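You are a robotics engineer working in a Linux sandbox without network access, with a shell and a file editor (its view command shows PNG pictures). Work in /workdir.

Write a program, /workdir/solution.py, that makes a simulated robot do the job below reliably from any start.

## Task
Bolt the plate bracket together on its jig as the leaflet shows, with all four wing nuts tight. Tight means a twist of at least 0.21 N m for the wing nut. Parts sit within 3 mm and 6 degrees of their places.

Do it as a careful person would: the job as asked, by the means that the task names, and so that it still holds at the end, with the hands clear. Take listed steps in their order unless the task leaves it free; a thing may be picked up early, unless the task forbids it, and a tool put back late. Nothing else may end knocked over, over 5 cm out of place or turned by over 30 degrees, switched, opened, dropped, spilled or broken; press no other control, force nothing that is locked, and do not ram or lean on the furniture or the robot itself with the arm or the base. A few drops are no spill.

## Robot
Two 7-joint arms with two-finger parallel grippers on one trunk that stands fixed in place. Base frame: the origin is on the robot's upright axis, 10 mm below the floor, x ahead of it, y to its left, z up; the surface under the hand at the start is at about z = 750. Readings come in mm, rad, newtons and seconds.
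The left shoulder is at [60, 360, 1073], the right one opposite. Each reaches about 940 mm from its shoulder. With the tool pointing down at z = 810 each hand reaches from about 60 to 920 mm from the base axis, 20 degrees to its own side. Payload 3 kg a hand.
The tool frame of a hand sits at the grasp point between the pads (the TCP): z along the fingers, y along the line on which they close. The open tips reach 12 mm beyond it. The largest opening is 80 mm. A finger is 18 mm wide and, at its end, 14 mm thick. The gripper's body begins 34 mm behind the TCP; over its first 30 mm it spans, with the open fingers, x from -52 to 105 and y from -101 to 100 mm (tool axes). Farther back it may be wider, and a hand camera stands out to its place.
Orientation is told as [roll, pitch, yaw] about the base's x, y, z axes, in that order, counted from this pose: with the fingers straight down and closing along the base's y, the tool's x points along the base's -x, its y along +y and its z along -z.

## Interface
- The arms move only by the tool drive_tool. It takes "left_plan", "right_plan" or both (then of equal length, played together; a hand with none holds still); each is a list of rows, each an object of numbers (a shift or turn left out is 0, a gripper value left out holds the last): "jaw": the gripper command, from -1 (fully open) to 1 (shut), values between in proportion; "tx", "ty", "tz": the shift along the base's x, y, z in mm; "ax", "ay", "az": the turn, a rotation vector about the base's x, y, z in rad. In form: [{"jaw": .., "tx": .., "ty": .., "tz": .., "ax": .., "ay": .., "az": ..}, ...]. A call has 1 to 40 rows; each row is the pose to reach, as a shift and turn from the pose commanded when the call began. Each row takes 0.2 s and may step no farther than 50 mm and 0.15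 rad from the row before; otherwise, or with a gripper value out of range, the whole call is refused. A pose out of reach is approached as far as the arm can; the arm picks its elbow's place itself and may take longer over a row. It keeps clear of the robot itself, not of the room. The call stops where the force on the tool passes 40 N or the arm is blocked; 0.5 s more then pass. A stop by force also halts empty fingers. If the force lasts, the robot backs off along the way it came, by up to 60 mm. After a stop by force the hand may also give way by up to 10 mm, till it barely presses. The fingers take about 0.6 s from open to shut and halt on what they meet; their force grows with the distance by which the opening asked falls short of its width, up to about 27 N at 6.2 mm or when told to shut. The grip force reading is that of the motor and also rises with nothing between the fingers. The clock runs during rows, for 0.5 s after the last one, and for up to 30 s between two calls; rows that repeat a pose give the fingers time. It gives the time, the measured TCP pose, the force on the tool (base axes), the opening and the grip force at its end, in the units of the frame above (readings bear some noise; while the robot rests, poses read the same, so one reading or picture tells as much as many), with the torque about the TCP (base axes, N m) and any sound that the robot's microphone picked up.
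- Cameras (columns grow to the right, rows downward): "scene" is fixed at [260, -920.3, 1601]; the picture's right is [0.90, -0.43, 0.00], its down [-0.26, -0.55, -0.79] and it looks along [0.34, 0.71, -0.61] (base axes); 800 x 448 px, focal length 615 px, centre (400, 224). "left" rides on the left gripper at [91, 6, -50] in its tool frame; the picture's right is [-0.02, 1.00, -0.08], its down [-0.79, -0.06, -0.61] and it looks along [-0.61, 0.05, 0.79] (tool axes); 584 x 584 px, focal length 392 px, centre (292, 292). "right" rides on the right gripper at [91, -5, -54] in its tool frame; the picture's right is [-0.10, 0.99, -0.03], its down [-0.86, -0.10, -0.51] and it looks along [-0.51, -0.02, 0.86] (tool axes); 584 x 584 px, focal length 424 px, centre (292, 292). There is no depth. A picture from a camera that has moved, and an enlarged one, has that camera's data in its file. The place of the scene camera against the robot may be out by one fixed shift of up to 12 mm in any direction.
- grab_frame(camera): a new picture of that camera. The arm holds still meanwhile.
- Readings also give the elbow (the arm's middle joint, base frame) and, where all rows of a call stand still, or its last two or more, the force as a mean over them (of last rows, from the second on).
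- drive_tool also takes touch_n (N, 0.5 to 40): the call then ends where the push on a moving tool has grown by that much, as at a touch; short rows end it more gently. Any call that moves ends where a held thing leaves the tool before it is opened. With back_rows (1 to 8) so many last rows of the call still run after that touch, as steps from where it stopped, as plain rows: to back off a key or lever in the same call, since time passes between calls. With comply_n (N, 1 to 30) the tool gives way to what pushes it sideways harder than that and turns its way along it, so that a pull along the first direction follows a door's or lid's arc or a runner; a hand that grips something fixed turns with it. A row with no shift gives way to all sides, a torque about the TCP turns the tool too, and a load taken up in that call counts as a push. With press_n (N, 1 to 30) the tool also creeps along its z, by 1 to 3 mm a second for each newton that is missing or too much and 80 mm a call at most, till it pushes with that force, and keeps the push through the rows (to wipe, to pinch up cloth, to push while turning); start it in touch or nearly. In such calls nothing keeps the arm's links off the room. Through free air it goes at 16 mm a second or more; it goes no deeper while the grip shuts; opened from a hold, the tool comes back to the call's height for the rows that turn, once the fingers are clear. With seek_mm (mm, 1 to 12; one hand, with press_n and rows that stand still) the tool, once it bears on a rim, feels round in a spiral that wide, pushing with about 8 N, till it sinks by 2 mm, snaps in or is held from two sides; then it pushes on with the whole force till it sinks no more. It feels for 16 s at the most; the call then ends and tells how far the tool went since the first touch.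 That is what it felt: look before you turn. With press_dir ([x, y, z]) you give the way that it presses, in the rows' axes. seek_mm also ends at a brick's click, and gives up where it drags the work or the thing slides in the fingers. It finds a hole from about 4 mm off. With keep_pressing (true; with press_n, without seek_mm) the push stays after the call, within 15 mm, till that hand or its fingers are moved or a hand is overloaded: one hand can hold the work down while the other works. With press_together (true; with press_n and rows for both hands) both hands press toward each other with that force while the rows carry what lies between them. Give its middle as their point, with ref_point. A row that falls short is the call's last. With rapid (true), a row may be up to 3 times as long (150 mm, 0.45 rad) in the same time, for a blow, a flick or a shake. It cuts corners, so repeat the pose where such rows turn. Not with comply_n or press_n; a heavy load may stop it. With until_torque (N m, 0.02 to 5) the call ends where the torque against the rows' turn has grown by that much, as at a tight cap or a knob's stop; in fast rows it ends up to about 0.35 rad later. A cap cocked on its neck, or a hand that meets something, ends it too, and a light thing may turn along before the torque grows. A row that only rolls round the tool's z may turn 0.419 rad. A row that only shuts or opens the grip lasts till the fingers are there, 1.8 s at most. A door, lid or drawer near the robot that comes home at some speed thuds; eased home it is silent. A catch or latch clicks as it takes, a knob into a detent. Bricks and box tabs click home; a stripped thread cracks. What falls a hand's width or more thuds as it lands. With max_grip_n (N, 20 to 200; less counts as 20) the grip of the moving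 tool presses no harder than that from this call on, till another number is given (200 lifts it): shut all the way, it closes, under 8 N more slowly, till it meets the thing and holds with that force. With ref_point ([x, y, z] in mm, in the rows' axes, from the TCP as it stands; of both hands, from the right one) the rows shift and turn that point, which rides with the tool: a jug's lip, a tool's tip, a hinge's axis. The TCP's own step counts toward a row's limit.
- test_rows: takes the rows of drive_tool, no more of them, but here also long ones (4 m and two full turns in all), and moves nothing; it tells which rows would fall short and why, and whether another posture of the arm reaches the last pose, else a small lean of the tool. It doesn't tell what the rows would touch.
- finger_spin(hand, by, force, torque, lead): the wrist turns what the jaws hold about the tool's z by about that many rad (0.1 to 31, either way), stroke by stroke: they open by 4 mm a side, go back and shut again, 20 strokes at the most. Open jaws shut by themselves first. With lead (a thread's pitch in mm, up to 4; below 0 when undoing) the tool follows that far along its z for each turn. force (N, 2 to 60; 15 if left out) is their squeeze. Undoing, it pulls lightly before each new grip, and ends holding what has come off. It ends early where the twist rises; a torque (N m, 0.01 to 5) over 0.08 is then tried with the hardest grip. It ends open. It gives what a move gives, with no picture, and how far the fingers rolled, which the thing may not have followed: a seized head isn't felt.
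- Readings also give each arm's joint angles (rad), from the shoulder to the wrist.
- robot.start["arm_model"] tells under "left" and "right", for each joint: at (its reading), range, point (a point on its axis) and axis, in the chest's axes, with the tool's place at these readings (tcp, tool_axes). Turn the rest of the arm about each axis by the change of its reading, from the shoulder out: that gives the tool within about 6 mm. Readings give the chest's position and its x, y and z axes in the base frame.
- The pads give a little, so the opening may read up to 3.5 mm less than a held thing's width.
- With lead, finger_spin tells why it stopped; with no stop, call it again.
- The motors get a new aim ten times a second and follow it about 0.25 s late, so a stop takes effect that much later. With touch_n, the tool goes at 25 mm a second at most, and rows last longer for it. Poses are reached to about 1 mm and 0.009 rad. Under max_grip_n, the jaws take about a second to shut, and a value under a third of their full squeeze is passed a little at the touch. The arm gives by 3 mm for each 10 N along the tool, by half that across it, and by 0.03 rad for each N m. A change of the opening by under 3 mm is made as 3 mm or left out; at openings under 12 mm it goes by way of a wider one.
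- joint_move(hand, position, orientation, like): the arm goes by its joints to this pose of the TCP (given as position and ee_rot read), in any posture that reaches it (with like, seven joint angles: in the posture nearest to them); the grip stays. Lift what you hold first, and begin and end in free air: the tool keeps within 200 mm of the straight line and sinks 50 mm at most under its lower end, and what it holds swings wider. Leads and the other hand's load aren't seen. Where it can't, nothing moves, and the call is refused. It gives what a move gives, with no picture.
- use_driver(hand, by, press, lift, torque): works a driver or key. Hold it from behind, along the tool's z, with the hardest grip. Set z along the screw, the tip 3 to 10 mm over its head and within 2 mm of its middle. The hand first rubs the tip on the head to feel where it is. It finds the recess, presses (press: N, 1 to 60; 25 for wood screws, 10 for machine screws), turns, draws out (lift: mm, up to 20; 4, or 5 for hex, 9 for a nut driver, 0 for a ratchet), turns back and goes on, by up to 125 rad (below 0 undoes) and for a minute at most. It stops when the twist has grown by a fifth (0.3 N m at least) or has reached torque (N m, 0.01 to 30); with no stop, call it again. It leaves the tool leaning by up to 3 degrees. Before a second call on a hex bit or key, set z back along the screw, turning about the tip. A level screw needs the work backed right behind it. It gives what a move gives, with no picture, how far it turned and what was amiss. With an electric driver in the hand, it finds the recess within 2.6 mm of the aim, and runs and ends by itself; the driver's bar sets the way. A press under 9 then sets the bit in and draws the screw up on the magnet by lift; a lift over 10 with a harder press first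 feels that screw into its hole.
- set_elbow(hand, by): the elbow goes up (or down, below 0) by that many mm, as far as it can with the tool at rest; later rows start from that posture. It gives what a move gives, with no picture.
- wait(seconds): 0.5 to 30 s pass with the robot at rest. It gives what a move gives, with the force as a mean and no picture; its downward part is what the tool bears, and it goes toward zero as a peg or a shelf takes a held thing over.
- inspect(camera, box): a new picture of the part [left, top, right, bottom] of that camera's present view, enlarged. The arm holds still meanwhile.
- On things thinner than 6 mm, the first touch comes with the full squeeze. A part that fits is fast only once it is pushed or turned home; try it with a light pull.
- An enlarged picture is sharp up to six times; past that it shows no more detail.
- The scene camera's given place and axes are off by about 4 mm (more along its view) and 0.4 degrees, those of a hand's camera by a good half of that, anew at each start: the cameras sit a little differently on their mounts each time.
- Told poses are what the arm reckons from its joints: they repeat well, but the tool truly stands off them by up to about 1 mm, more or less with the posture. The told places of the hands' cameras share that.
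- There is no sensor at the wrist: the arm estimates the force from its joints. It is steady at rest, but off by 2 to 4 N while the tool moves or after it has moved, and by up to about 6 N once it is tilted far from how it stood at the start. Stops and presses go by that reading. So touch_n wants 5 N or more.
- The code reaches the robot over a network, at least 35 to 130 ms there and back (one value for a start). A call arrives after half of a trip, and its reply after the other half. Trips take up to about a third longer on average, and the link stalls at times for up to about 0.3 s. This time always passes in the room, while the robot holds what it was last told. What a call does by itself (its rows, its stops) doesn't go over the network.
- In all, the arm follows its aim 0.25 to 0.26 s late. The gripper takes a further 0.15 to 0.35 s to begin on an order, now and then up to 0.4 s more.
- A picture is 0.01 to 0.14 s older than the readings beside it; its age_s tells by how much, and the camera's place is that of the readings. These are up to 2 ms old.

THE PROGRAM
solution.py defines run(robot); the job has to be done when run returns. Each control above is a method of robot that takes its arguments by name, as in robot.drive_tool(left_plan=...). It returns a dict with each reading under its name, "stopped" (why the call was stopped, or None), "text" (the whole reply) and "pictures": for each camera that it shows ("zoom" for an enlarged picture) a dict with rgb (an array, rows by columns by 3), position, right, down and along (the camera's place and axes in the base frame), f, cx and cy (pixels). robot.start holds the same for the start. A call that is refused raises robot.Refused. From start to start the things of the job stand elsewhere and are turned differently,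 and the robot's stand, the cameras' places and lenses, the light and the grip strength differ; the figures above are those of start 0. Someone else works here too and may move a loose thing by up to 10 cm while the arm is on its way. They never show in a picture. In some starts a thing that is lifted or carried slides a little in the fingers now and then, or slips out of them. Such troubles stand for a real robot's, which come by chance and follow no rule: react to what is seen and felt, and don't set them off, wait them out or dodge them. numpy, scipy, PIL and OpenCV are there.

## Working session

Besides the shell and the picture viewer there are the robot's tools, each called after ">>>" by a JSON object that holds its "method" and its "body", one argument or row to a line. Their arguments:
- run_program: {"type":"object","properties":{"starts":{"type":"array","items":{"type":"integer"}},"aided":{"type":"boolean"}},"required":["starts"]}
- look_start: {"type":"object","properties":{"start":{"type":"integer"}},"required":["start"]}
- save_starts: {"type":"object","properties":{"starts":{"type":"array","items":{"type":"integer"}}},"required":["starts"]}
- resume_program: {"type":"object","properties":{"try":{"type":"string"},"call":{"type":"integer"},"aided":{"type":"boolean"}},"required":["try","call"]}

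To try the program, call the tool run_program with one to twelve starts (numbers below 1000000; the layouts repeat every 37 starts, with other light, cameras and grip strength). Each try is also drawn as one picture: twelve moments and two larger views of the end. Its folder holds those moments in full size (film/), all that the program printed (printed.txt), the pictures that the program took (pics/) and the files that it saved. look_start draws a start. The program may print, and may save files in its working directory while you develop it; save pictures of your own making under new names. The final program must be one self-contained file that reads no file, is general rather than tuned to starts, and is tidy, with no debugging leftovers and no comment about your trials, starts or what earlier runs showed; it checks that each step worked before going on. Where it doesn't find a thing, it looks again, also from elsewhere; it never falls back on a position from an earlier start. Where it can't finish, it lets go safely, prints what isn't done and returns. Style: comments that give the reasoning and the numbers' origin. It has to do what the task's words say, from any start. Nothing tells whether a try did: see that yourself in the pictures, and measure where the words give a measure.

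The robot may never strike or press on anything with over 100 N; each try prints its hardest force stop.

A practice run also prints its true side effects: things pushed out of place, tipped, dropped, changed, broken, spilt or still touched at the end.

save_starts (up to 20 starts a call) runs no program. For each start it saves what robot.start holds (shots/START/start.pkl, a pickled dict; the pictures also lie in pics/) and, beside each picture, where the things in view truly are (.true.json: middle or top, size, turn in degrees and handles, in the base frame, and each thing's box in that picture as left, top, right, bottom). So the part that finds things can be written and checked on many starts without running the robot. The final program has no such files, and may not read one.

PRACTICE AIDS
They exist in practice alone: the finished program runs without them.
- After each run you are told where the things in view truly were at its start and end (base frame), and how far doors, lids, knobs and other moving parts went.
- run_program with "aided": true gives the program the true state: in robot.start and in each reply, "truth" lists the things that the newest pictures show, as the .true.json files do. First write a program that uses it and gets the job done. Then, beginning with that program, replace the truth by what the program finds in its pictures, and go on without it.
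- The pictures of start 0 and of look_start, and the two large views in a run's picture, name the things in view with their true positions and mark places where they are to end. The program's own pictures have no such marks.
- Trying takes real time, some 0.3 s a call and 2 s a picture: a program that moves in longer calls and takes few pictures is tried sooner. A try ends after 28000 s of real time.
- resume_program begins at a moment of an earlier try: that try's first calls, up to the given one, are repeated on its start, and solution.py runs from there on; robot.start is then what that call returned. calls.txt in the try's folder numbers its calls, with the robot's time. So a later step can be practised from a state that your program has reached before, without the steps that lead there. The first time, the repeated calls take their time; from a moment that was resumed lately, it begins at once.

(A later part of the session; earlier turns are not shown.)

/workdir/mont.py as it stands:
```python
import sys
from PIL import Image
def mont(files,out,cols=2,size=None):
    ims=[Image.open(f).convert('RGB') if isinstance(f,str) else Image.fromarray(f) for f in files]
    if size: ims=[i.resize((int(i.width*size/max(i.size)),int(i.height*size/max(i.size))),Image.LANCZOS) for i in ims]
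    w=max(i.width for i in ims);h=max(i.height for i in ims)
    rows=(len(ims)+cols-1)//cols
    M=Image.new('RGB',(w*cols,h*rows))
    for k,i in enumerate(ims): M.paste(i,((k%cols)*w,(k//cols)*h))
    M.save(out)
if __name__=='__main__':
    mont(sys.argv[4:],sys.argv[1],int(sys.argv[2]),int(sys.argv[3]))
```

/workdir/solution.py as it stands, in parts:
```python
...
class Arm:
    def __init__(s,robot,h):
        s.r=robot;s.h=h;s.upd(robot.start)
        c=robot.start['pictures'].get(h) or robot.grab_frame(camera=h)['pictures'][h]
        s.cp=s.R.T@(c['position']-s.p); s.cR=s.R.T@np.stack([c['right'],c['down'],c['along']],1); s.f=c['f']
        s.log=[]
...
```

View /workdir/tmp/a.png

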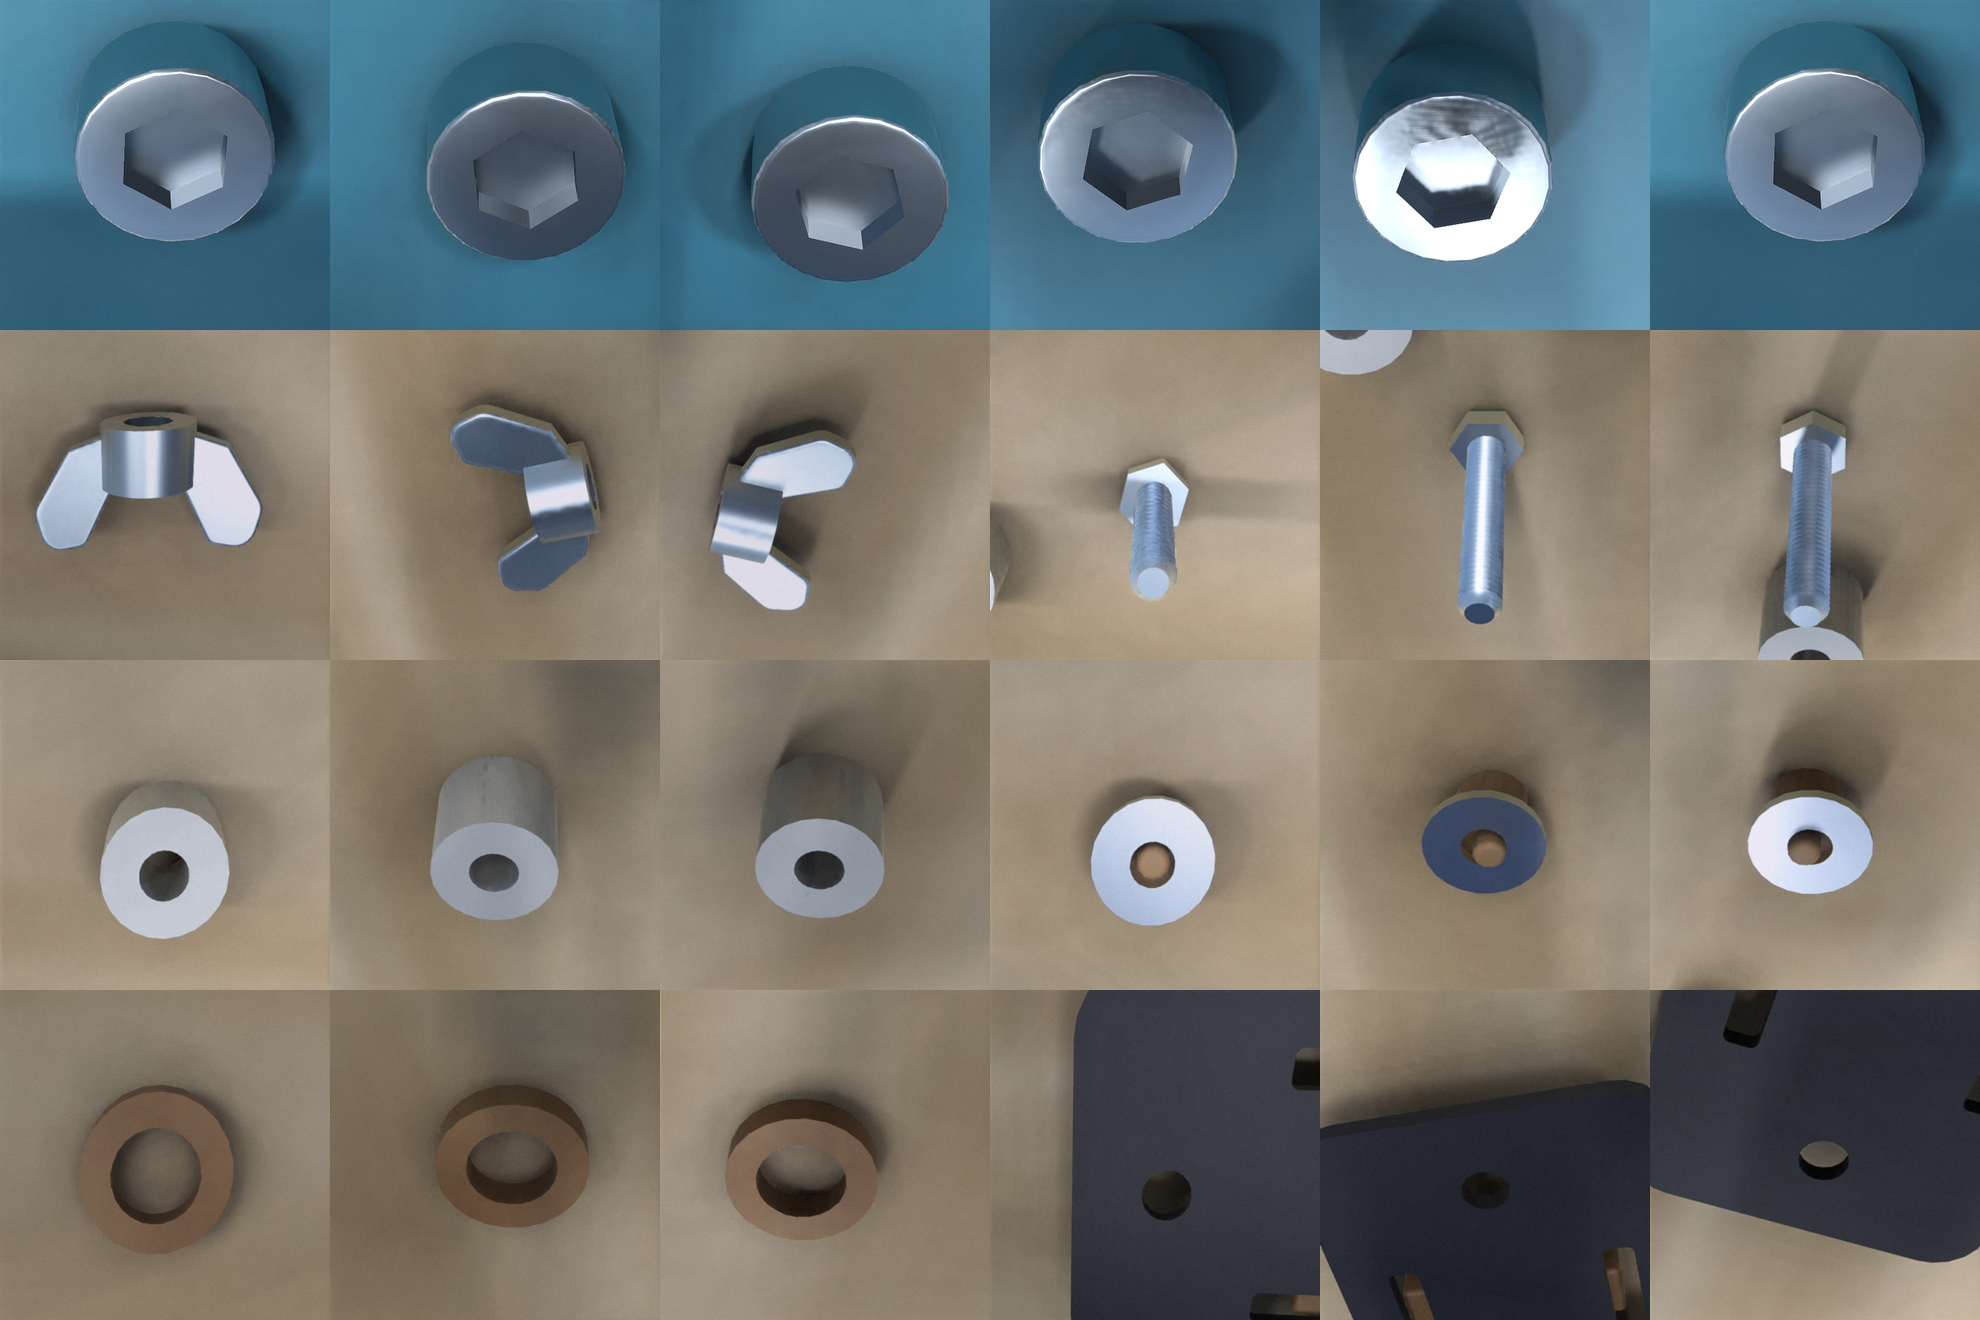

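```bash
cd /workdir; mkdir -p src
cat > src/a_base.py <<'EOF'
import itertools

import cv2
import numpy as np
from scipy.spatial import cKDTree
from scipy.spatial.transform import Rotation

# ---------------------------------------------------------------------------
# Poses: 4x4 matrices in the base frame, mm and rad.
# ---------------------------------------------------------------------------

UP = np.array([0.0, 0.0, 1.0])
DEG = np.pi / 180


def shift(x, y=None, z=None):
    pose = np.eye(4)
    pose[:3, 3] = x if y is None else (x, y, z)
    return pose


def turn(x, y=None, z=None):
    pose = np.eye(4)
    pose[:3, :3] = cv2.Rodrigues(np.array(x if y is None else (x, y, z), float))[0]
    return pose


def inverse(pose):
    back = np.eye(4)
    back[:3, :3] = pose[:3, :3].T
    back[:3, 3] = -pose[:3, :3].T @ pose[:3, 3]
    return back


def apply(pose, points):
    return np.asarray(points, float) @ pose[:3, :3].T + pose[:3, 3]


def rotvec(pose):
    return Rotation.from_matrix(pose[:3, :3]).as_rotvec()


def placed(pose, point):
    """The pose's orientation at another point."""
    pose = pose.copy()
    pose[:3, 3] = point
    return pose


def about(point, rotation):
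    """The motion that turns things about a point."""
    return shift(point) @ rotation @ shift(-np.asarray(point))


def unit(vector):
    return vector / np.maximum(np.linalg.norm(vector, axis=-1, keepdims=True), 1e-9)


def wrap(angle, period=2 * np.pi):
    return (angle + period / 2) % period - period / 2


def heading(vector):
    return np.arctan2(vector[1], vector[0])


def tilt(pose):
    return np.arccos(np.clip(pose[2, 2], -1, 1))


def aligning(a, b):
    """The shortest turn that takes direction a to direction b."""
    axis = np.cross(a, b)
    return turn(unit(axis) * np.arctan2(np.linalg.norm(axis), np.dot(a, b)))


DOWN = turn(0, np.pi, 0)  # fingers straight down, hand camera on the robot's side


EOF
cat > src/b_shape.py <<'EOF'
# ---------------------------------------------------------------------------
# Shapes: unions of convex solids, with the edges that a camera can see.
# ---------------------------------------------------------------------------

def ring(radius, z, corners=24, x=0.0, y=0.0):
    angles = np.arange(corners) * 2 * np.pi / corners
    return np.c_[x + radius * np.cos(angles), y + radius * np.sin(angles), np.full(corners, z)]


def oblong(half_x, half_y, z, radius=0.0, x=0.0, y=0.0):
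    """A rectangle, its corners rounded by the radius."""
    points = []
    for quarter, (sx, sy) in enumerate(((1, 1), (-1, 1), (-1, -1), (1, -1))):
        for angle in (quarter + np.linspace(0, 1, 5 if radius else 1)) * np.pi / 2:
            points.append((x + sx * (half_x - radius) + radius * np.cos(angle),
                           y + sy * (half_y - radius) + radius * np.sin(angle), z))
    return np.array(points)


def prism(outline, height):
    return outline, outline + height * UP


def block(xs, ys, zs):
    return prism(oblong(np.ptp(xs) / 2, np.ptp(ys) / 2, min(zs), 0, np.mean(xs), np.mean(ys)), np.ptp(zs))


class Shape:
    """Solids are pairs of outlines joined corner by corner. Rims are outlines
    drawn on a face (the mouths of holes), each with that face's normal."""

    def __init__(self, solids, rims=(), spacing=0.8):
        self.solids = solids
        self.planes = []
        edges = []
        for low, high in solids:
            middle = (low.mean(0) + high.mean(0)) / 2
            low_next, high_next = np.roll(low, -1, 0), np.roll(high, -1, 0)
            sides = unit(np.cross(low_next - low, high - low))
            sides *= np.sign(np.sum(sides * (low - middle), 1))[:, None]
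            cap = unit(np.cross(low, low_next).sum(0))
            cap *= np.sign(cap @ (high[0] - middle))
            self.planes.append((np.vstack([sides, cap, -cap]),
                                np.r_[np.sum(sides * low, 1), cap @ high[0], -cap @ low[0]]))
            for i, side in enumerate(sides):
                edges += [(low[i], low_next[i], side, -cap), (high[i], high_next[i], side, cap),
                          (low[i], high[i], side, sides[i - 1])]
        for outline, normal in rims:
            edges += [(a, b, normal, np.zeros(3)) for a, b in zip(outline, np.roll(outline, -1, 0))]
        samples = []
        for a, b, one, other in edges:
            count = max(1, round(np.linalg.norm(b - a) / spacing))
            samples += [(a + (b - a) * (k + 0.5) / count, unit(b - a), one, other) for k in range(count)]
        self.points, self.tangents, self.one, self.other = np.array(samples).transpose(1, 0, 2)
        self.sharp = np.sum(self.one * self.other, 1) < np.cos(40 * DEG)
        self.corners = np.vstack([np.vstack(solid) for solid in solids])
        self.middle = (self.corners.min(0) + self.corners.max(0)) / 2
        self.radius = np.linalg.norm(self.corners - self.middle, axis=1).max()

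    def hides(self, points, eye):
        """Which points have a solid between them and the eye (all in the shape's frame)."""
        hidden = np.zeros(len(points), bool)
        for normals, offsets in self.planes:
            room = offsets - 0.03 - points @ normals.T  # shrunk, so that no edge hides itself
            rate = (eye - points) @ normals.T
            crossing = room / np.where(np.abs(rate) < 1e-9, 1e-9, rate)
            hidden |= np.where(rate < 0, crossing, 0).max(1) < np.where(rate < 0, 1, crossing).min(1)
        return hidden

    def distance(self, points):
        """A lower bound of each point's distance from the shape; below 0 inside."""
        return np.min([(points @ normals.T - offsets).max(1) for normals, offsets in self.planes], 0)

    def edges(self, pose, eye):
        """Points and tangents of the outline and the creases seen from the eye."""
        eye = apply(inverse(pose), eye)
        one = np.sum((eye - self.points) * self.one, 1) > 0
        other = np.sum((eye - self.points) * self.other, 1) > 0
        seen = np.flatnonzero((one ^ other) | (self.sharp & one & other))
        seen = seen[~self.hides(self.points[seen], eye)]
        return apply(pose, self.points[seen]), self.tangents[seen] @ pose[:3, :3].T


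EOF
cat > src/d_view.py <<'EOF'
# ---------------------------------------------------------------------------
# Seeing. Colours and light change and bright metal mirrors its surroundings,
# so things are found by their edges: those are crisp, while shadows and the
# wood's grain are soft.
# ---------------------------------------------------------------------------

def crisp_gradients(image):
    """Colour gradients along columns and rows, less their smooth part."""
    band = cv2.GaussianBlur(image, (0, 0), 1.0) - cv2.GaussianBlur(image, (0, 0), 4.0)
    return cv2.Sobel(band, -1, 1, 0, scale=1 / 8), cv2.Sobel(band, -1, 0, 1, scale=1 / 8)


def sample(image, pixels):
    pixels = (pixels - 0.5).astype(np.float32)  # a pixel's middle is half a pixel in
    return cv2.remap(image, pixels[..., 0], pixels[..., 1], cv2.INTER_LINEAR, borderMode=cv2.BORDER_REPLICATE)


def camera_pose(picture):
    left, _, right = np.linalg.svd(np.c_[picture["right"], picture["down"], picture["along"]])
    pose = shift(picture["position"])
    pose[:3, :3] = left @ right
    return pose


class View:
    """A picture, its camera's pose and the (shape, pose) pairs known to block it."""

    def __init__(self, picture, correction=np.eye(4), screens=()):
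        self.rgb = picture["rgb"]
        self.focal = picture["f"]
        self.centre = np.array([picture["cx"], picture["cy"]])
        self.pose = camera_pose(picture) @ correction
        self.screens = list(screens)
        self._gradients = None

    @property
    def eye(self):
        return self.pose[:3, 3]

    @property
    def gradients(self):
        """Scaled so that 1 is a faint edge: three times the picture's grain."""
        if self._gradients is None:
            across, down = crisp_gradients(self.rgb.astype(np.float32))
            grain = np.percentile(np.sqrt((across ** 2 + down ** 2).sum(2))[::3, ::3], 40)
            self._gradients = np.array([across, down]) / max(3 * grain, 0.8)
        return self._gradients

    def project(self, points):
        local = apply(inverse(self.pose), points)
        return self.centre + self.focal * local[..., :2] / np.maximum(local[..., 2:], 1)

    def frames(self, pixels):
        return np.all((pixels > 4) & (pixels < np.array(self.rgb.shape[1::-1]) - 4), -1)

    def shows(self, points):
        seen = self.frames(self.project(points))
        for shape, pose in self.screens:
            back = inverse(pose)
            seen[seen] = ~shape.hides(apply(back, points[seen]), apply(back, self.eye))
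        return seen

    def edge_offsets(self, shape, pose, reach):
        """For each visible edge point of the shape: the direction across the edge
        and across the line of sight, and how far that way (mm, up to the reach)
        the picture has an edge; NaN where it has none."""
        points, tangents = shape.edges(pose, self.eye)
        seen = self.shows(points)
        points, tangents = points[seen], tangents[seen]
        if not len(points):
            return points, tangents, np.zeros(0)
        sideways = unit(np.cross(tangents, points - self.eye))
        pixels = self.project(points)
        along = unit(self.project(points + 0.1 * tangents) - pixels)
        normals = along[:, ::-1] * (1, -1)
        scale = np.sum((self.project(points + 0.1 * sideways) - pixels) * normals, 1) / 0.1
        span = max(2.0, reach * np.median(np.abs(scale)))
        steps = np.arange(-np.ceil(span) - 1, np.ceil(span) + 2)
        lines = pixels[:, None] + steps[:, None] * normals[:, None]
        across, down = (sample(gradient, lines) for gradient in self.gradients)
        nx, ny = normals.T[:, :, None, None]
        strength = np.linalg.norm(across * nx + down * ny, axis=2)
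        askew = np.linalg.norm(across * ny - down * nx, axis=2)[:, 1:-1]
        before, here, after = strength[:, :-2], strength[:, 1:-1], strength[:, 2:]
        # The filter rings: a strong edge has side lobes of a fifth of its height.
        crest = cv2.dilate(strength, np.ones((1, 13), np.uint8))[:, 1:-1]
        peak = (here >= before) & (here > after) & (here > 1) & (here > 1.5 * askew) & (here > 0.3 * crest)
        merit = peak * np.minimum(here, 4) ** 0.5 * np.exp(-(steps[1:-1] / span) ** 2)
        rows, best = np.arange(len(points)), merit.argmax(1)
        before, here, after = before[rows, best], here[rows, best], after[rows, best]
        found = steps[best + 1] + 0.5 * (before - after) / np.minimum(before - 2 * here + after, -1e-6)
        return points, sideways, np.where(merit[rows, best] > 0, found / scale, np.nan)

    def pixel_size(self, point):
        return np.linalg.norm(point - self.eye) / self.focal

    def support(self, shape, pose):
        """The share of the shape's visible edges that the picture bears out."""
        slack = max(0.22, 0.9 * self.pixel_size(pose[:3, 3]))
        offsets = self.edge_offsets(shape, pose, slack)[2]
        return np.sum(np.abs(offsets) < slack) / max(len(offsets), 20)


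def edge_equations(view, shape, pose, reach):
    """Weighted equations for a small shift and turn of the shape about its middle."""
    points, sideways, offsets = view.edge_offsets(shape, pose, reach)
    found = np.isfinite(offsets)
    points, sideways, offsets = points[found], sideways[found], offsets[found]
    noise = max(reach / 3, 0.5 * view.pixel_size(pose[:3, 3]))
    weights = 1 / np.sqrt(noise ** 2 + offsets ** 2) / 3  # neighbours' errors are alike: 9 count as one
    return points, sideways * weights[:, None], offsets * weights


def fit(views, shape, guess, doubt, reach=2.0):
    """Move the shape's edges onto the pictures' edges. The doubt is that of the guess:
    three shifts and three turns in the base's axes. Gives the pose and its support."""
    pose, moved = guess, np.zeros(6)
    stiffness = np.diag(1 / np.square(doubt))
    for width in np.repeat(np.geomspace(reach, 0.3, 4), 2):
        middle = apply(pose, shape.middle)
        normal, pull = stiffness.copy(), -stiffness @ moved
        for view in views:
            points, sideways, offsets = edge_equations(view, shape, pose, width)
            rows = np.c_[sideways, np.cross(points - middle, sideways)]
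            normal += rows.T @ rows
            pull += rows.T @ offsets
        step = np.linalg.solve(normal, pull)
        moved += step
        pose = shift(step[:3]) @ about(middle, turn(step[3:])) @ pose
    return pose, np.mean([view.support(shape, pose) for view in views])


def calibrate(views, shape, pose):
    """Fit a level landmark and the error of the camera's told mount together, from
    views all round it. Corrects the views; gives the landmark's pose and the correction."""
    # The mount is told to about 2.5 mm and 0.25 degrees.
    stiffness = np.diag(1 / np.square([20, 20, 20, 0.002, 0.002, 0.05, 2.5, 2.5, 2.5, 0.004, 0.004, 0.004]))
    correction, moved = np.eye(4), np.zeros(12)
    for width in np.repeat(np.geomspace(1.5, 0.3, 4), 2):
        pass
    return pose, correction


EOF
cat > dev.py <<'EOF'
import glob,pickle,sys,json,time
exec(''.join(open(f).read() for f in sorted(glob.glob('/workdir/src/[a-y]_*.py'))))
from mont import mont
np.set_printoptions(suppress=True,linewidth=200,precision=3)
def draw(v,items,im=None):
    im=v.rgb.copy() if im is None else im
    for sh,pose in items:
        P,s,o=v.edge_offsets(sh,pose,0.3)
        for p,k in zip(v.project(P),o):
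            cv2.circle(im,(int((p[0]-.5)*16),int((p[1]-.5)*16)),20,(0,255,0) if abs(k)<max(.22,.9*v.pixel_size(pose[:3,3])) else (255,0,0),-1,cv2.LINE_AA,4)
    return im
EOF
cat > m1.py <<'EOF'
from dev import *
from scipy.optimize import least_squares
a,b=pickle.load(open('runs/005_start19/log.pkl','rb'))
def bp(v,uv,z):
    r=v.pose[:3,:3]@np.r_[(np.array(uv)-v.centre)/v.focal,1];return v.eye+r*(z-v.eye[2])/r[2]
def disc(rs): return Shape([prism(ring(0.01,-1,3),0.01)],[(ring(r,0,48),UP) for r in rs])
k=584/330
obs={'sock':(a[:5],[(175,155),(196,175),(190,198),(148,156),(132,177)],[10.5],772),
 'spacer':(b[6:9],[(164,214),(164,211),(159,208)],[9,3.5],772),
 'washer':(b[9:12],[(162,204),(163,187),(159,186)],[9,3.3],767.6),
 'ring':(b[12:15],[(156,184),(182,176),(141,190)],[11.7,6.9],761)}
C={}
for n,(pics,uvs,rs,z) in obs.items():
    C[n]=[]
    for c,uv in zip(pics,uvs):
        v=View(c);p,s=fit([v],disc(rs),shift(bp(v,np.array(uv)*k,z)),[5,5,9,1e-4,1e-4,1e-4],1.0)
        offs=[np.nanmedian(v.edge_offsets(disc([r]),p,0.5)[2]) for r in rs]
        print(n,p[:3,3],round(s,2),np.round(offs,2));C[n].append((v,p[:3,3]))
for names in (['sock'],['spacer','washer','ring']):
    def res(x,pr=False):
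        K=shift(x[:3])@turn(x[3:6]);r=list(x[:3]/2.5)+list(x[3:6]/0.004)
        for i,n in enumerate(names):
            for v,p in C[n]:
                l=apply(inverse(v.pose),p);m=apply(inverse(v.pose@K),x[6+3*i:9+3*i])
                e=m[:2]-l[:2]*m[2]/l[2];r+=list(e/0.1)
                if pr: print(n,e,'scale',m[2]/l[2])
        return r
    x=least_squares(res,np.r_[np.zeros(6),np.ravel([C[n][0][1] for n in names])]);print(x.x,np.sqrt(np.diag(np.linalg.inv(x.jac.T@x.jac))));res(x.x,True)
    pickle.dump(shift(x.x[:3])@turn(x.x[3:6]),open(f'tmp/K_{names[0]}.pkl','wb'))
EOF
python3 m1.py
```

```text
sock [646.403 216.941 772.825] 0.93 [0.01]
sock [645.414 217.625 775.496] 0.85 [-0.]
sock [645.162 218.272 774.756] 0.86 [-0.]
sock [644.569 216.73  775.08 ] 0.91 [-0.01]
sock [643.383 216.716 774.253] 0.91 [-0.03]
spacer [621.215 -37.357 769.015] 0.97 [-0.01 -0.  ]
spacer [616.806 -31.081 769.144] 0.91 [-0. -0.]
spacer [616.304 -43.184 768.86 ] 0.92 [0.   0.01]
washer [564.417 -39.911 764.807] 0.94 [-0.    0.02]
washer [559.964 -33.53  764.189] 0.91 [ 0.   -0.01]
washer [559.329 -45.496 764.708] 0.92 [-0.    0.02]
ring [704.996 -41.157 750.836] 0.83 [0.07 0.02]
ring [700.12  -28.993 750.05 ] 0.91 [ 0.02 -0.01]
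ring [700.375 -53.061 749.953] 0.89 [ 0.01 -0.01]
[  0.733  -0.513   0.464  -0.001   0.      0.    644.582 217.601 775.204] [0.504 2.433 2.477 0.004 0.004 0.004 0.138 0.069 4.689]
sock [0.073 0.066] scale 0.9722315286939452
sock [-0.104 -0.18 ] scale 0.9959251611531423
sock [0.012 0.241] scale 0.9911707564879777
sock [-0.201 -0.097] scale 0.9924091358700011
sock [ 0.222 -0.031] scale 0.9849661916108284
[  0.804  -4.546  -4.471  -0.     -0.004  -0.001 614.889 -37.004 769.602 558.087 -39.646 764.979 697.004 -40.937 758.625] [0.494 1.581 1.949 0.004 0.003 0.003 0.066 0.078 2.537 0.066 0.076 2.542 0.067 0.079 2.55 ]
spacer [ 0.035 -0.027] scale 0.9997656627257526
spacer [ 0.056 -0.038] scale 1.0011547847196283
spacer [0.078 0.059] scale 0.999145014780037
washer [-0.021 -0.156] scale 1.0025558989687113
washer [-0.016  0.033] scale 0.9986976002645049
washer [0.132 0.05 ] scale 1.0030540547812987
ring [0.006 0.162] scale 0.9455832934395084
ring [-0.057 -0.002] scale 0.9392168198261789
ring [-0.213 -0.089] scale 0.9384718573234391
```

```bash
cd /workdir; cat >> dev.py <<'EOF'
def plan_view(v,c,half,s=15,grid=5,frame=np.eye(4)):
    g=(np.arange(2*half*s)+.5)/s-half
    X,Y=np.meshgrid(g,-g)
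    im=sample(v.rgb,v.project(apply(shift(c)@frame,np.stack([X,Y,0*X],-1))))
    ov=im.copy()
    if grid:
      for k in range(-(half//grid)*grid,half+1,grid):
        i=int((k+half)*s);cv2.line(ov,(i,0),(i,9999),(255,0,0));cv2.line(ov,(0,i),(9999,i),(255,0,0))
      im=cv2.addWeighted(im,.7,ov,.3,0)
      for k in range(-(half//grid)*grid,half+1,grid):
        i=int((k+half)*s);cv2.putText(im,str(k),(i,10),0,.35,(255,255,0));cv2.putText(im,str(-k),(0,i),0,.35,(255,255,0))
    return im
EOF
python3 - <<'EOF'
from dev import *
a,b=pickle.load(open('runs/005_start19/log.pkl','rb'))
KL=pickle.load(open('tmp/K_sock.pkl','rb'));KR=pickle.load(open('tmp/K_spacer.pkl','rb'))
zb=769.6-16
S=[644.58,217.6,775.2]
ims=[plan_view(View(a[0],KL),S,15,20),plan_view(View(a[2],KL),S,15,20),plan_view(View(a[3],KL),S,15,20),plan_view(View(b[0],KR),[462,-40,zb+7.6],20),plan_view(View(b[1],KR),[462,-40,zb+7.6],20),plan_view(View(b[15],KR),[507,98,zb+17],20)]
mont(ims,'tmp/a.png',3)
EOF
```

```text
(no output)
```

View /workdir/tmp/a.png

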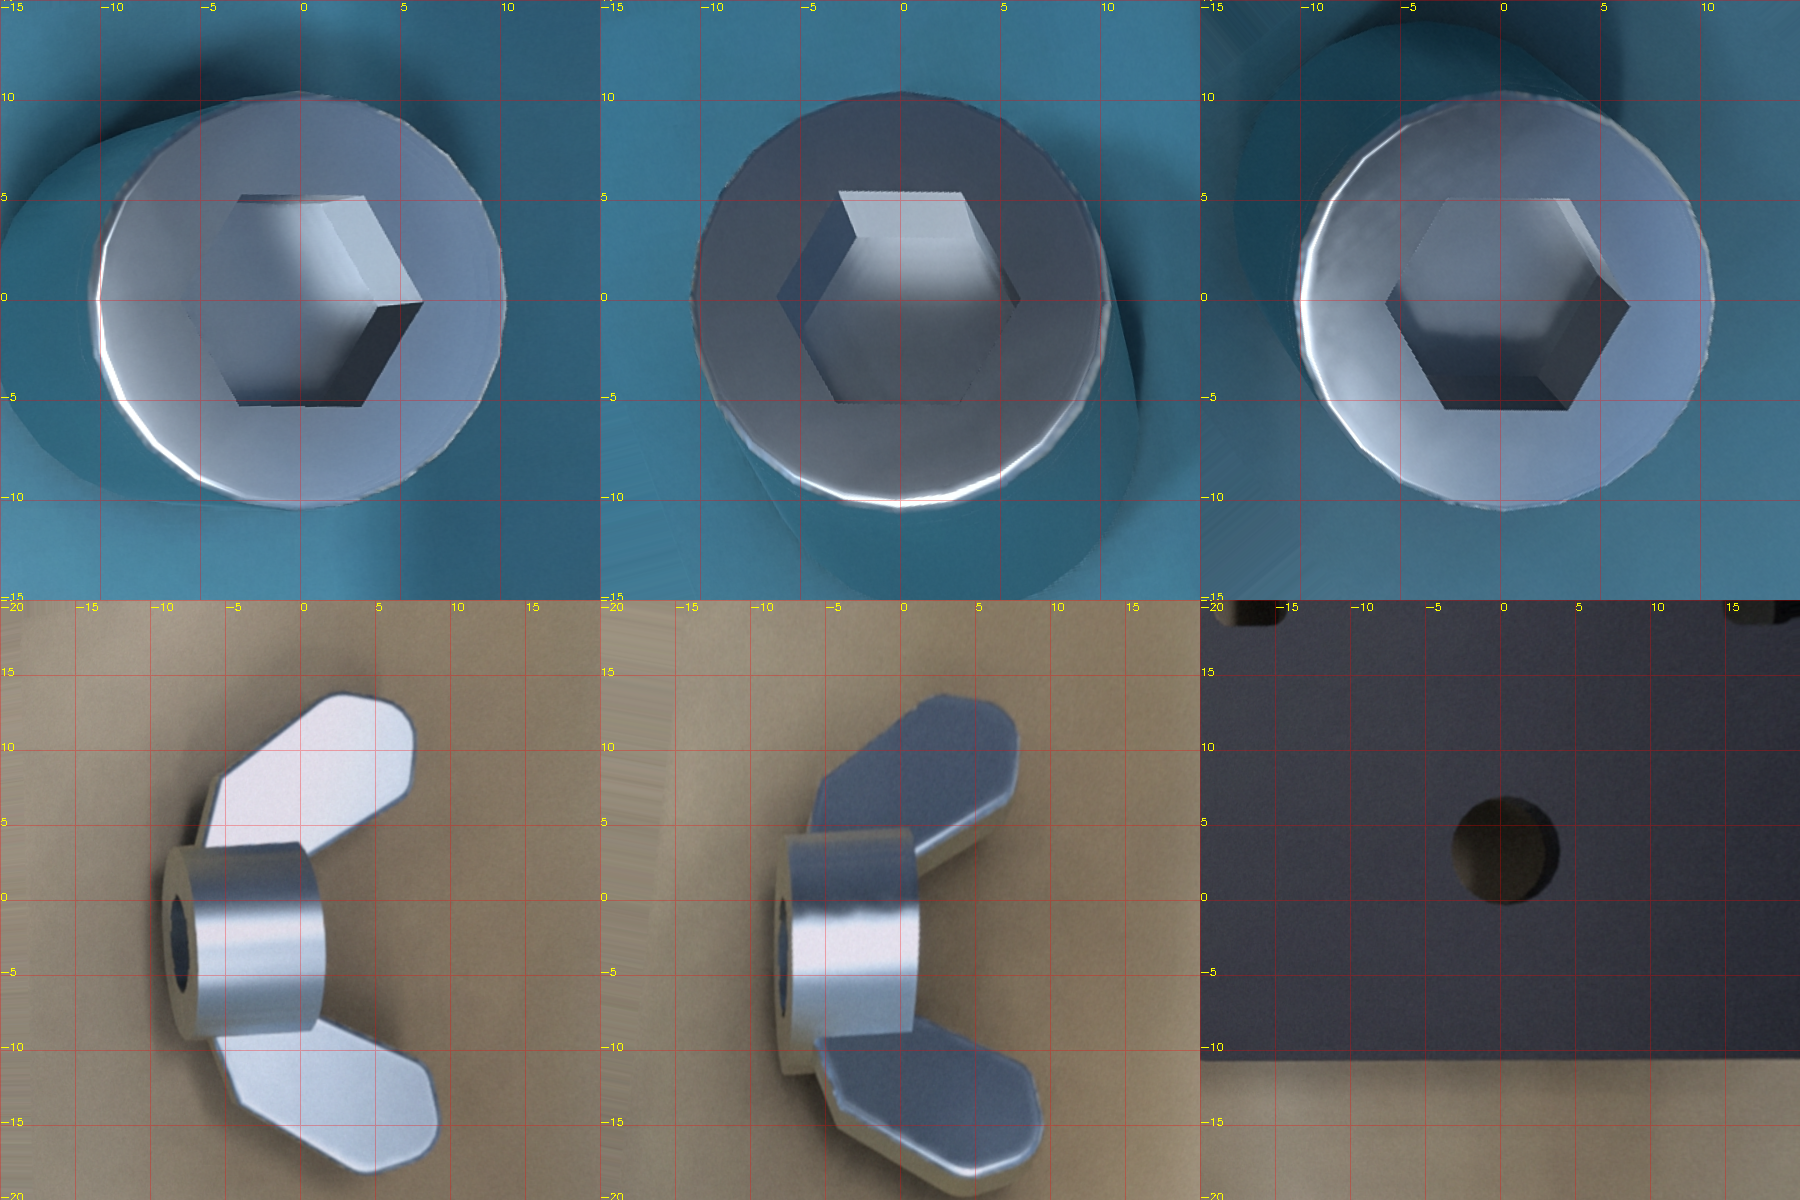

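```bash
cd /workdir; cat >> dev.py <<'EOF'
def fitdims(views,make,x,pose,doubt,its=4,reach=0.5):
    x=np.array(x,float)
    pose,s=fit(views,make(x),pose,doubt,2.0)
    for it in range(its):
        sh=make(x);pose,s=fit(views,sh,pose,doubt,0.8)
        A=[];B=[]
        alts=[make(x+0.002*e) for e in np.eye(len(x))]
        for v in views:
            P,S,O=edge_equations(v,sh,pose,reach)
            Pl=apply(inverse(pose),P)
            cols=[np.sum(((al.points[cKDTree(al.points).query(Pl)[1]]-Pl)@pose[:3,:3].T).clip(-.004,.004)*S,1)/0.002 for al in alts]
            A.append(np.c_[S,np.cross(P-pose[:3,3],S),np.array(cols).T]);B.append(O)
        A=np.vstack(A);B=np.concatenate(B)
        d=np.linalg.solve(A.T@A+np.diag(1/np.r_[doubt,np.ones(len(x))]**2),A.T@B)
        x+=d[6:];pose=shift(d[:3])@about(pose[:3,3],turn(d[3:6]))@pose
    return x,pose,s
EOF
python3 - <<'EOF'
from dev import *
a,b=pickle.load(open('runs/005_start19/log.pkl','rb'))
KL=pickle.load(open('tmp/K_sock.pkl','rb'));KR=pickle.load(open('tmp/K_spacer.pkl','rb'))
zb=769.6-16
A=[View(c,KL) for c in a];B=[View(c,KR) for c in b]
lev=[5,5,5,.001,.001,.3];ims=[]
def go(n,V,mk,x,p,db=lev,**k):
    x,p,s=fitdims(V,mk,x,p,db,**k);print(n,x,p[:3,3]-[0,0,zb],rotvec(p)/DEG,s);ims.append(draw(V[1],[(mk(x),p)]))
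h=1/np.sqrt(3)
go('sock',A,lambda x:Shape([prism(ring(x[0],-x[1]),x[1])],[(ring(x[2]*h,0,6),UP),(ring(x[2]*h,-x[3],6),UP)]),[10.4,9.5,10.6,3.6],shift(644.58,217.6,775.2))
go('bolt',B[3:6],lambda x:Shape([prism(ring(x[0]*h,0,6),x[1]),prism(ring(x[2],x[1]),x[3]-x[1]),(ring(x[2],x[3]),ring(x[4],x[5]))]),[10,4,3,38,2,39],shift(592,-127,zb)@turn(0,0,(-161+30)*DEG))
go('spacer',B[6:9],lambda x:Shape([prism(ring(x[0],0),x[1])],[(ring(x[2],x[1]),UP)]),[9,16,3.5],shift(614.9,-37,zb))
go('washer',B[9:12],lambda x:Shape([prism(ring(x[0],0),x[1]),prism(ring(x[3],-x[4]),x[4])],[(ring(x[2],x[1]),UP)]),[9,1.6,3.3,5,10],shift(558,-39.6,zb+10))
go('ring',B[12:15],lambda x:Shape([prism(ring(x[0],0),x[1])],[(ring(x[2],x[1]),UP)]),[11,5,6.5],shift(697,-40.9,zb))
def nut(x):
    w=x[5:].reshape(-1,2)
    wings=[tuple(np.c_[s*w[:,0],np.full(len(w),y),w[:,1]] for y in (-x[3],x[3])) for s in (1,-1)]
    return Shape([(ring(x[0],0),ring(x[1],x[2]))]+wings,[(ring(x[4],0),-UP),(ring(x[4],x[2]),UP)])
go('nut',B[0:3],nut,[6.5,6.1,8,1.25,3.3, 4,1.2,10.8,3.2,16.1,11.2,15.3,14.9,13.2,16.5,9,15.8,4,6.2],shift(454,-42.9,zb+6.5)@turn(0,0,.064)@turn(0,np.pi/2,0)@turn(0,0,np.pi/2),[5,5,5,.1,.1,.1])
mont(ims,'tmp/a.png',3,450)
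# board layout
out=[]
for s in range(20):
    d=pickle.load(open(f'shots/{s}/start.pkl','rb'))
    t=json.load(open(f'shots/{s}/pics/000_right.true.json'))['things']
    W=np.array([x['centre'] for x in t if 'washer' in x['name']]);z=W[0,2]-10.6
    v=View(d['pictures']['left']);c=np.r_[W.mean(0)[:2],z]
    F=turn(0,0,heading(W[0]-W[3])-np.pi/2);c=c+apply(F,[87,251,6])
    im=plan_view(v,c,200,2,0,F).astype(int)
    m=((im[...,1]-im[...,0]>15)&(im[...,2]-im[...,0]>20)).astype(np.uint8)
    cs=cv2.findContours(m,0,1)[0];k=max((k for k in cs if cv2.pointPolygonTest(k,(400,400),False)>0),key=cv2.contourArea)
    (u,w),sz,an=cv2.minAreaRect(k)
    J=c+apply(F,[u/2-200,200-w/2,-6]);F=F@turn(0,0,-wrap(an,90)*DEG)
    Fi=inverse(shift(J)@F)
    print(s,J.round(),np.sort(sz)/2,apply(Fi,W)[:,:2].round().ravel(),apply(Fi,[x['centre'] for x in t[:3]])[:,:2].round().ravel())
    out.append(shift(J)@F)
pickle.dump(out,open('tmp/J.pkl','wb'))
ims=[]
for s in (0,1,2,3,4,5,7,8,9,10,12,13):
    d=pickle.load(open(f'shots/{s}/start.pkl','rb'));J=out[s]
    L,R=[plan_view(View(d['pictures'][h]),J[:3,3],500,.65,100,placed(J,0)@turn(0,0,-np.pi/2)) for h in ('left','right')]
    L[:,440:]=R[:,440:];ims.append(L[150:550])
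mont(ims,'tmp/b.png',3)
EOF
```

```text
sock [10.407 11.661 10.571  3.6  ] [644.534 217.583  21.82 ] [ 0.018  0.007 -0.704] 0.8688683344714134
bolt [10.122  3.599  2.985 37.277  2.007 38.623] [ 591.632 -127.854   -0.031] [  -0.043   -0.002 -131.065] 0.7700410304897978
spacer [ 9.026 15.961  3.525] [614.9   -37.038   0.045] [-0.055 -0.007 -0.06 ] 0.9043382833660223
washer [ 9.028  1.74   3.325  4.705 10.926] [558.033 -39.65    9.62 ] [-0.024  0.008 -2.885] 0.8964621876014282
ring [11.026  4.91   6.52 ] [696.983 -40.921   0.122] [ 0.01  -0.015  0.05 ] 0.8143677470988395
nut [ 6.54   6.567  8.06   1.275  3.245  4.038  1.075 10.923  3.27  16.119 11.096 15.272 14.749 13.367 16.543  9.082 15.866  4.143  6.126] [454.236 -42.942   6.214] [67.551 71.932 71.903] 0.9090421724873575
0 [796.  23. 758.] [ 92.5 241.5] [ -85. -164.  -85. -223.  -85. -281.  -85. -337.] [-137.    8.  -39.  208.  -43.  321.]
1 [716. 193. 744.] [ 89.888 235.433] [ -80. -169.  -80. -226.  -81. -284.  -80. -342.] [-130.    2.  -33.  206.  -32.  308.]
2 [760. 244. 740.] [ 90.5 238.5] [ -78. -168.  -79. -227.  -78. -284.  -78. -342.] [-131.    1.  -28.  203.  -30.  315.]
3 [709. 210. 752.] [ 93.588 241.664] [ -84. -163.  -83. -221.  -84. -278.  -83. -336.] [-134.    7.  -44.  208.  -38.  323.]
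4 [739. 321. 739.] [ 93.577 240.914] [ -86. -171.  -84. -228.  -84. -287.  -83. -345.] [-138.   -1.  -46.  198.  -47.  306.]
5 [699. 252. 742.] [ 97.54  239.511] [ -81. -172.  -81. -229.  -82. -287.  -84. -345.] [-129.   -1.  -36.  201.  -33.  304.]
6 [684. 207. 742.] [ 91.5 242. ] [ -86. -169.  -85. -227.  -86. -285.  -86. -343.] [-137.    0.  -40.  198.  -39.  315.]
7 [799. 199. 739.] [ 93.162 239.826] [ -84. -170.  -85. -228.  -85. -286.  -85. -344.] [-137.   -0.  -42.  198.  -34.  310.]
8 [653.  55. 754.] [ 89.27  238.092] [ -83. -170.  -83. -227.  -83. -287.  -83. -343.] [-133.    1.  -35.  205.  -39.  309.]
9 [707.  95. 748.] [ 88.745 236.257] [ -84. -173.  -84. -231.  -84. -289.  -83. -347.] [-134.   -2.  -35.  194.  -36.  307.]
10 [742. 144. 756.] [ 90.5 240. ] [ -84. -172.  -83. -229.  -84. -287.  -84. -345.] [-133.   -1.  -41.  203.  -34.  308.]
11 [750. 146. 747.] [ 90.672 239.337] [ -87. -165.  -88. -222.  -88. -280.  -89. -338.] [-138.    7.  -39.  208.  -41.  312.]
12 [631. 279. 745.] [ 88.5 237.5] [ -83. -168.  -82. -226.  -83. -285.  -83. -342.] [-132.    2.  -41.  203.  -34.  310.]
13 [635. 113. 753.] [ 89.198 323.064] [ -84. -126.  -84. -184.  -84. -242.  -83. -300.] [-134.   43.  -45.  242.  -36.  351.]
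14 [657.   7. 753.] [ 91.032 241.835] [ -85. -165.  -86. -224.  -85. -282.  -86. -340.] [-135.    4.  -42.  206.  -35.  310.]
15 [668. -15. 756.] [ 88.461 323.699] [ -87. -126.  -87. -185.  -85. -243.  -85. -301.] [-140.   43.  -43.  246.  -50.  351.]
16 [709. 153. 755.] [ 92. 241.] [ -86. -169.  -85. -227.  -86. -286.  -86. -344.] [-136.    1.  -42.  204.  -39.  312.]
17 [736. 273. 755.] [ 90.  240.5] [ -86. -167.  -87. -225.  -86. -283.  -86. -340.] [-135.    3.  -40.  197.  -38.  308.]
18 [747. 143. 747.] [ 90.101 241.082] [ -86. -168.  -85. -226.  -87. -284.  -86. -342.] [-136.    2.  -39.  202.  -47.  313.]
19 [644. 187. 756.] [ 90.959 239.532] [ -85. -170.  -84. -228.  -86. -286.  -86. -344.] [-137.    3.  -42.  198.  -41.  310.]
```

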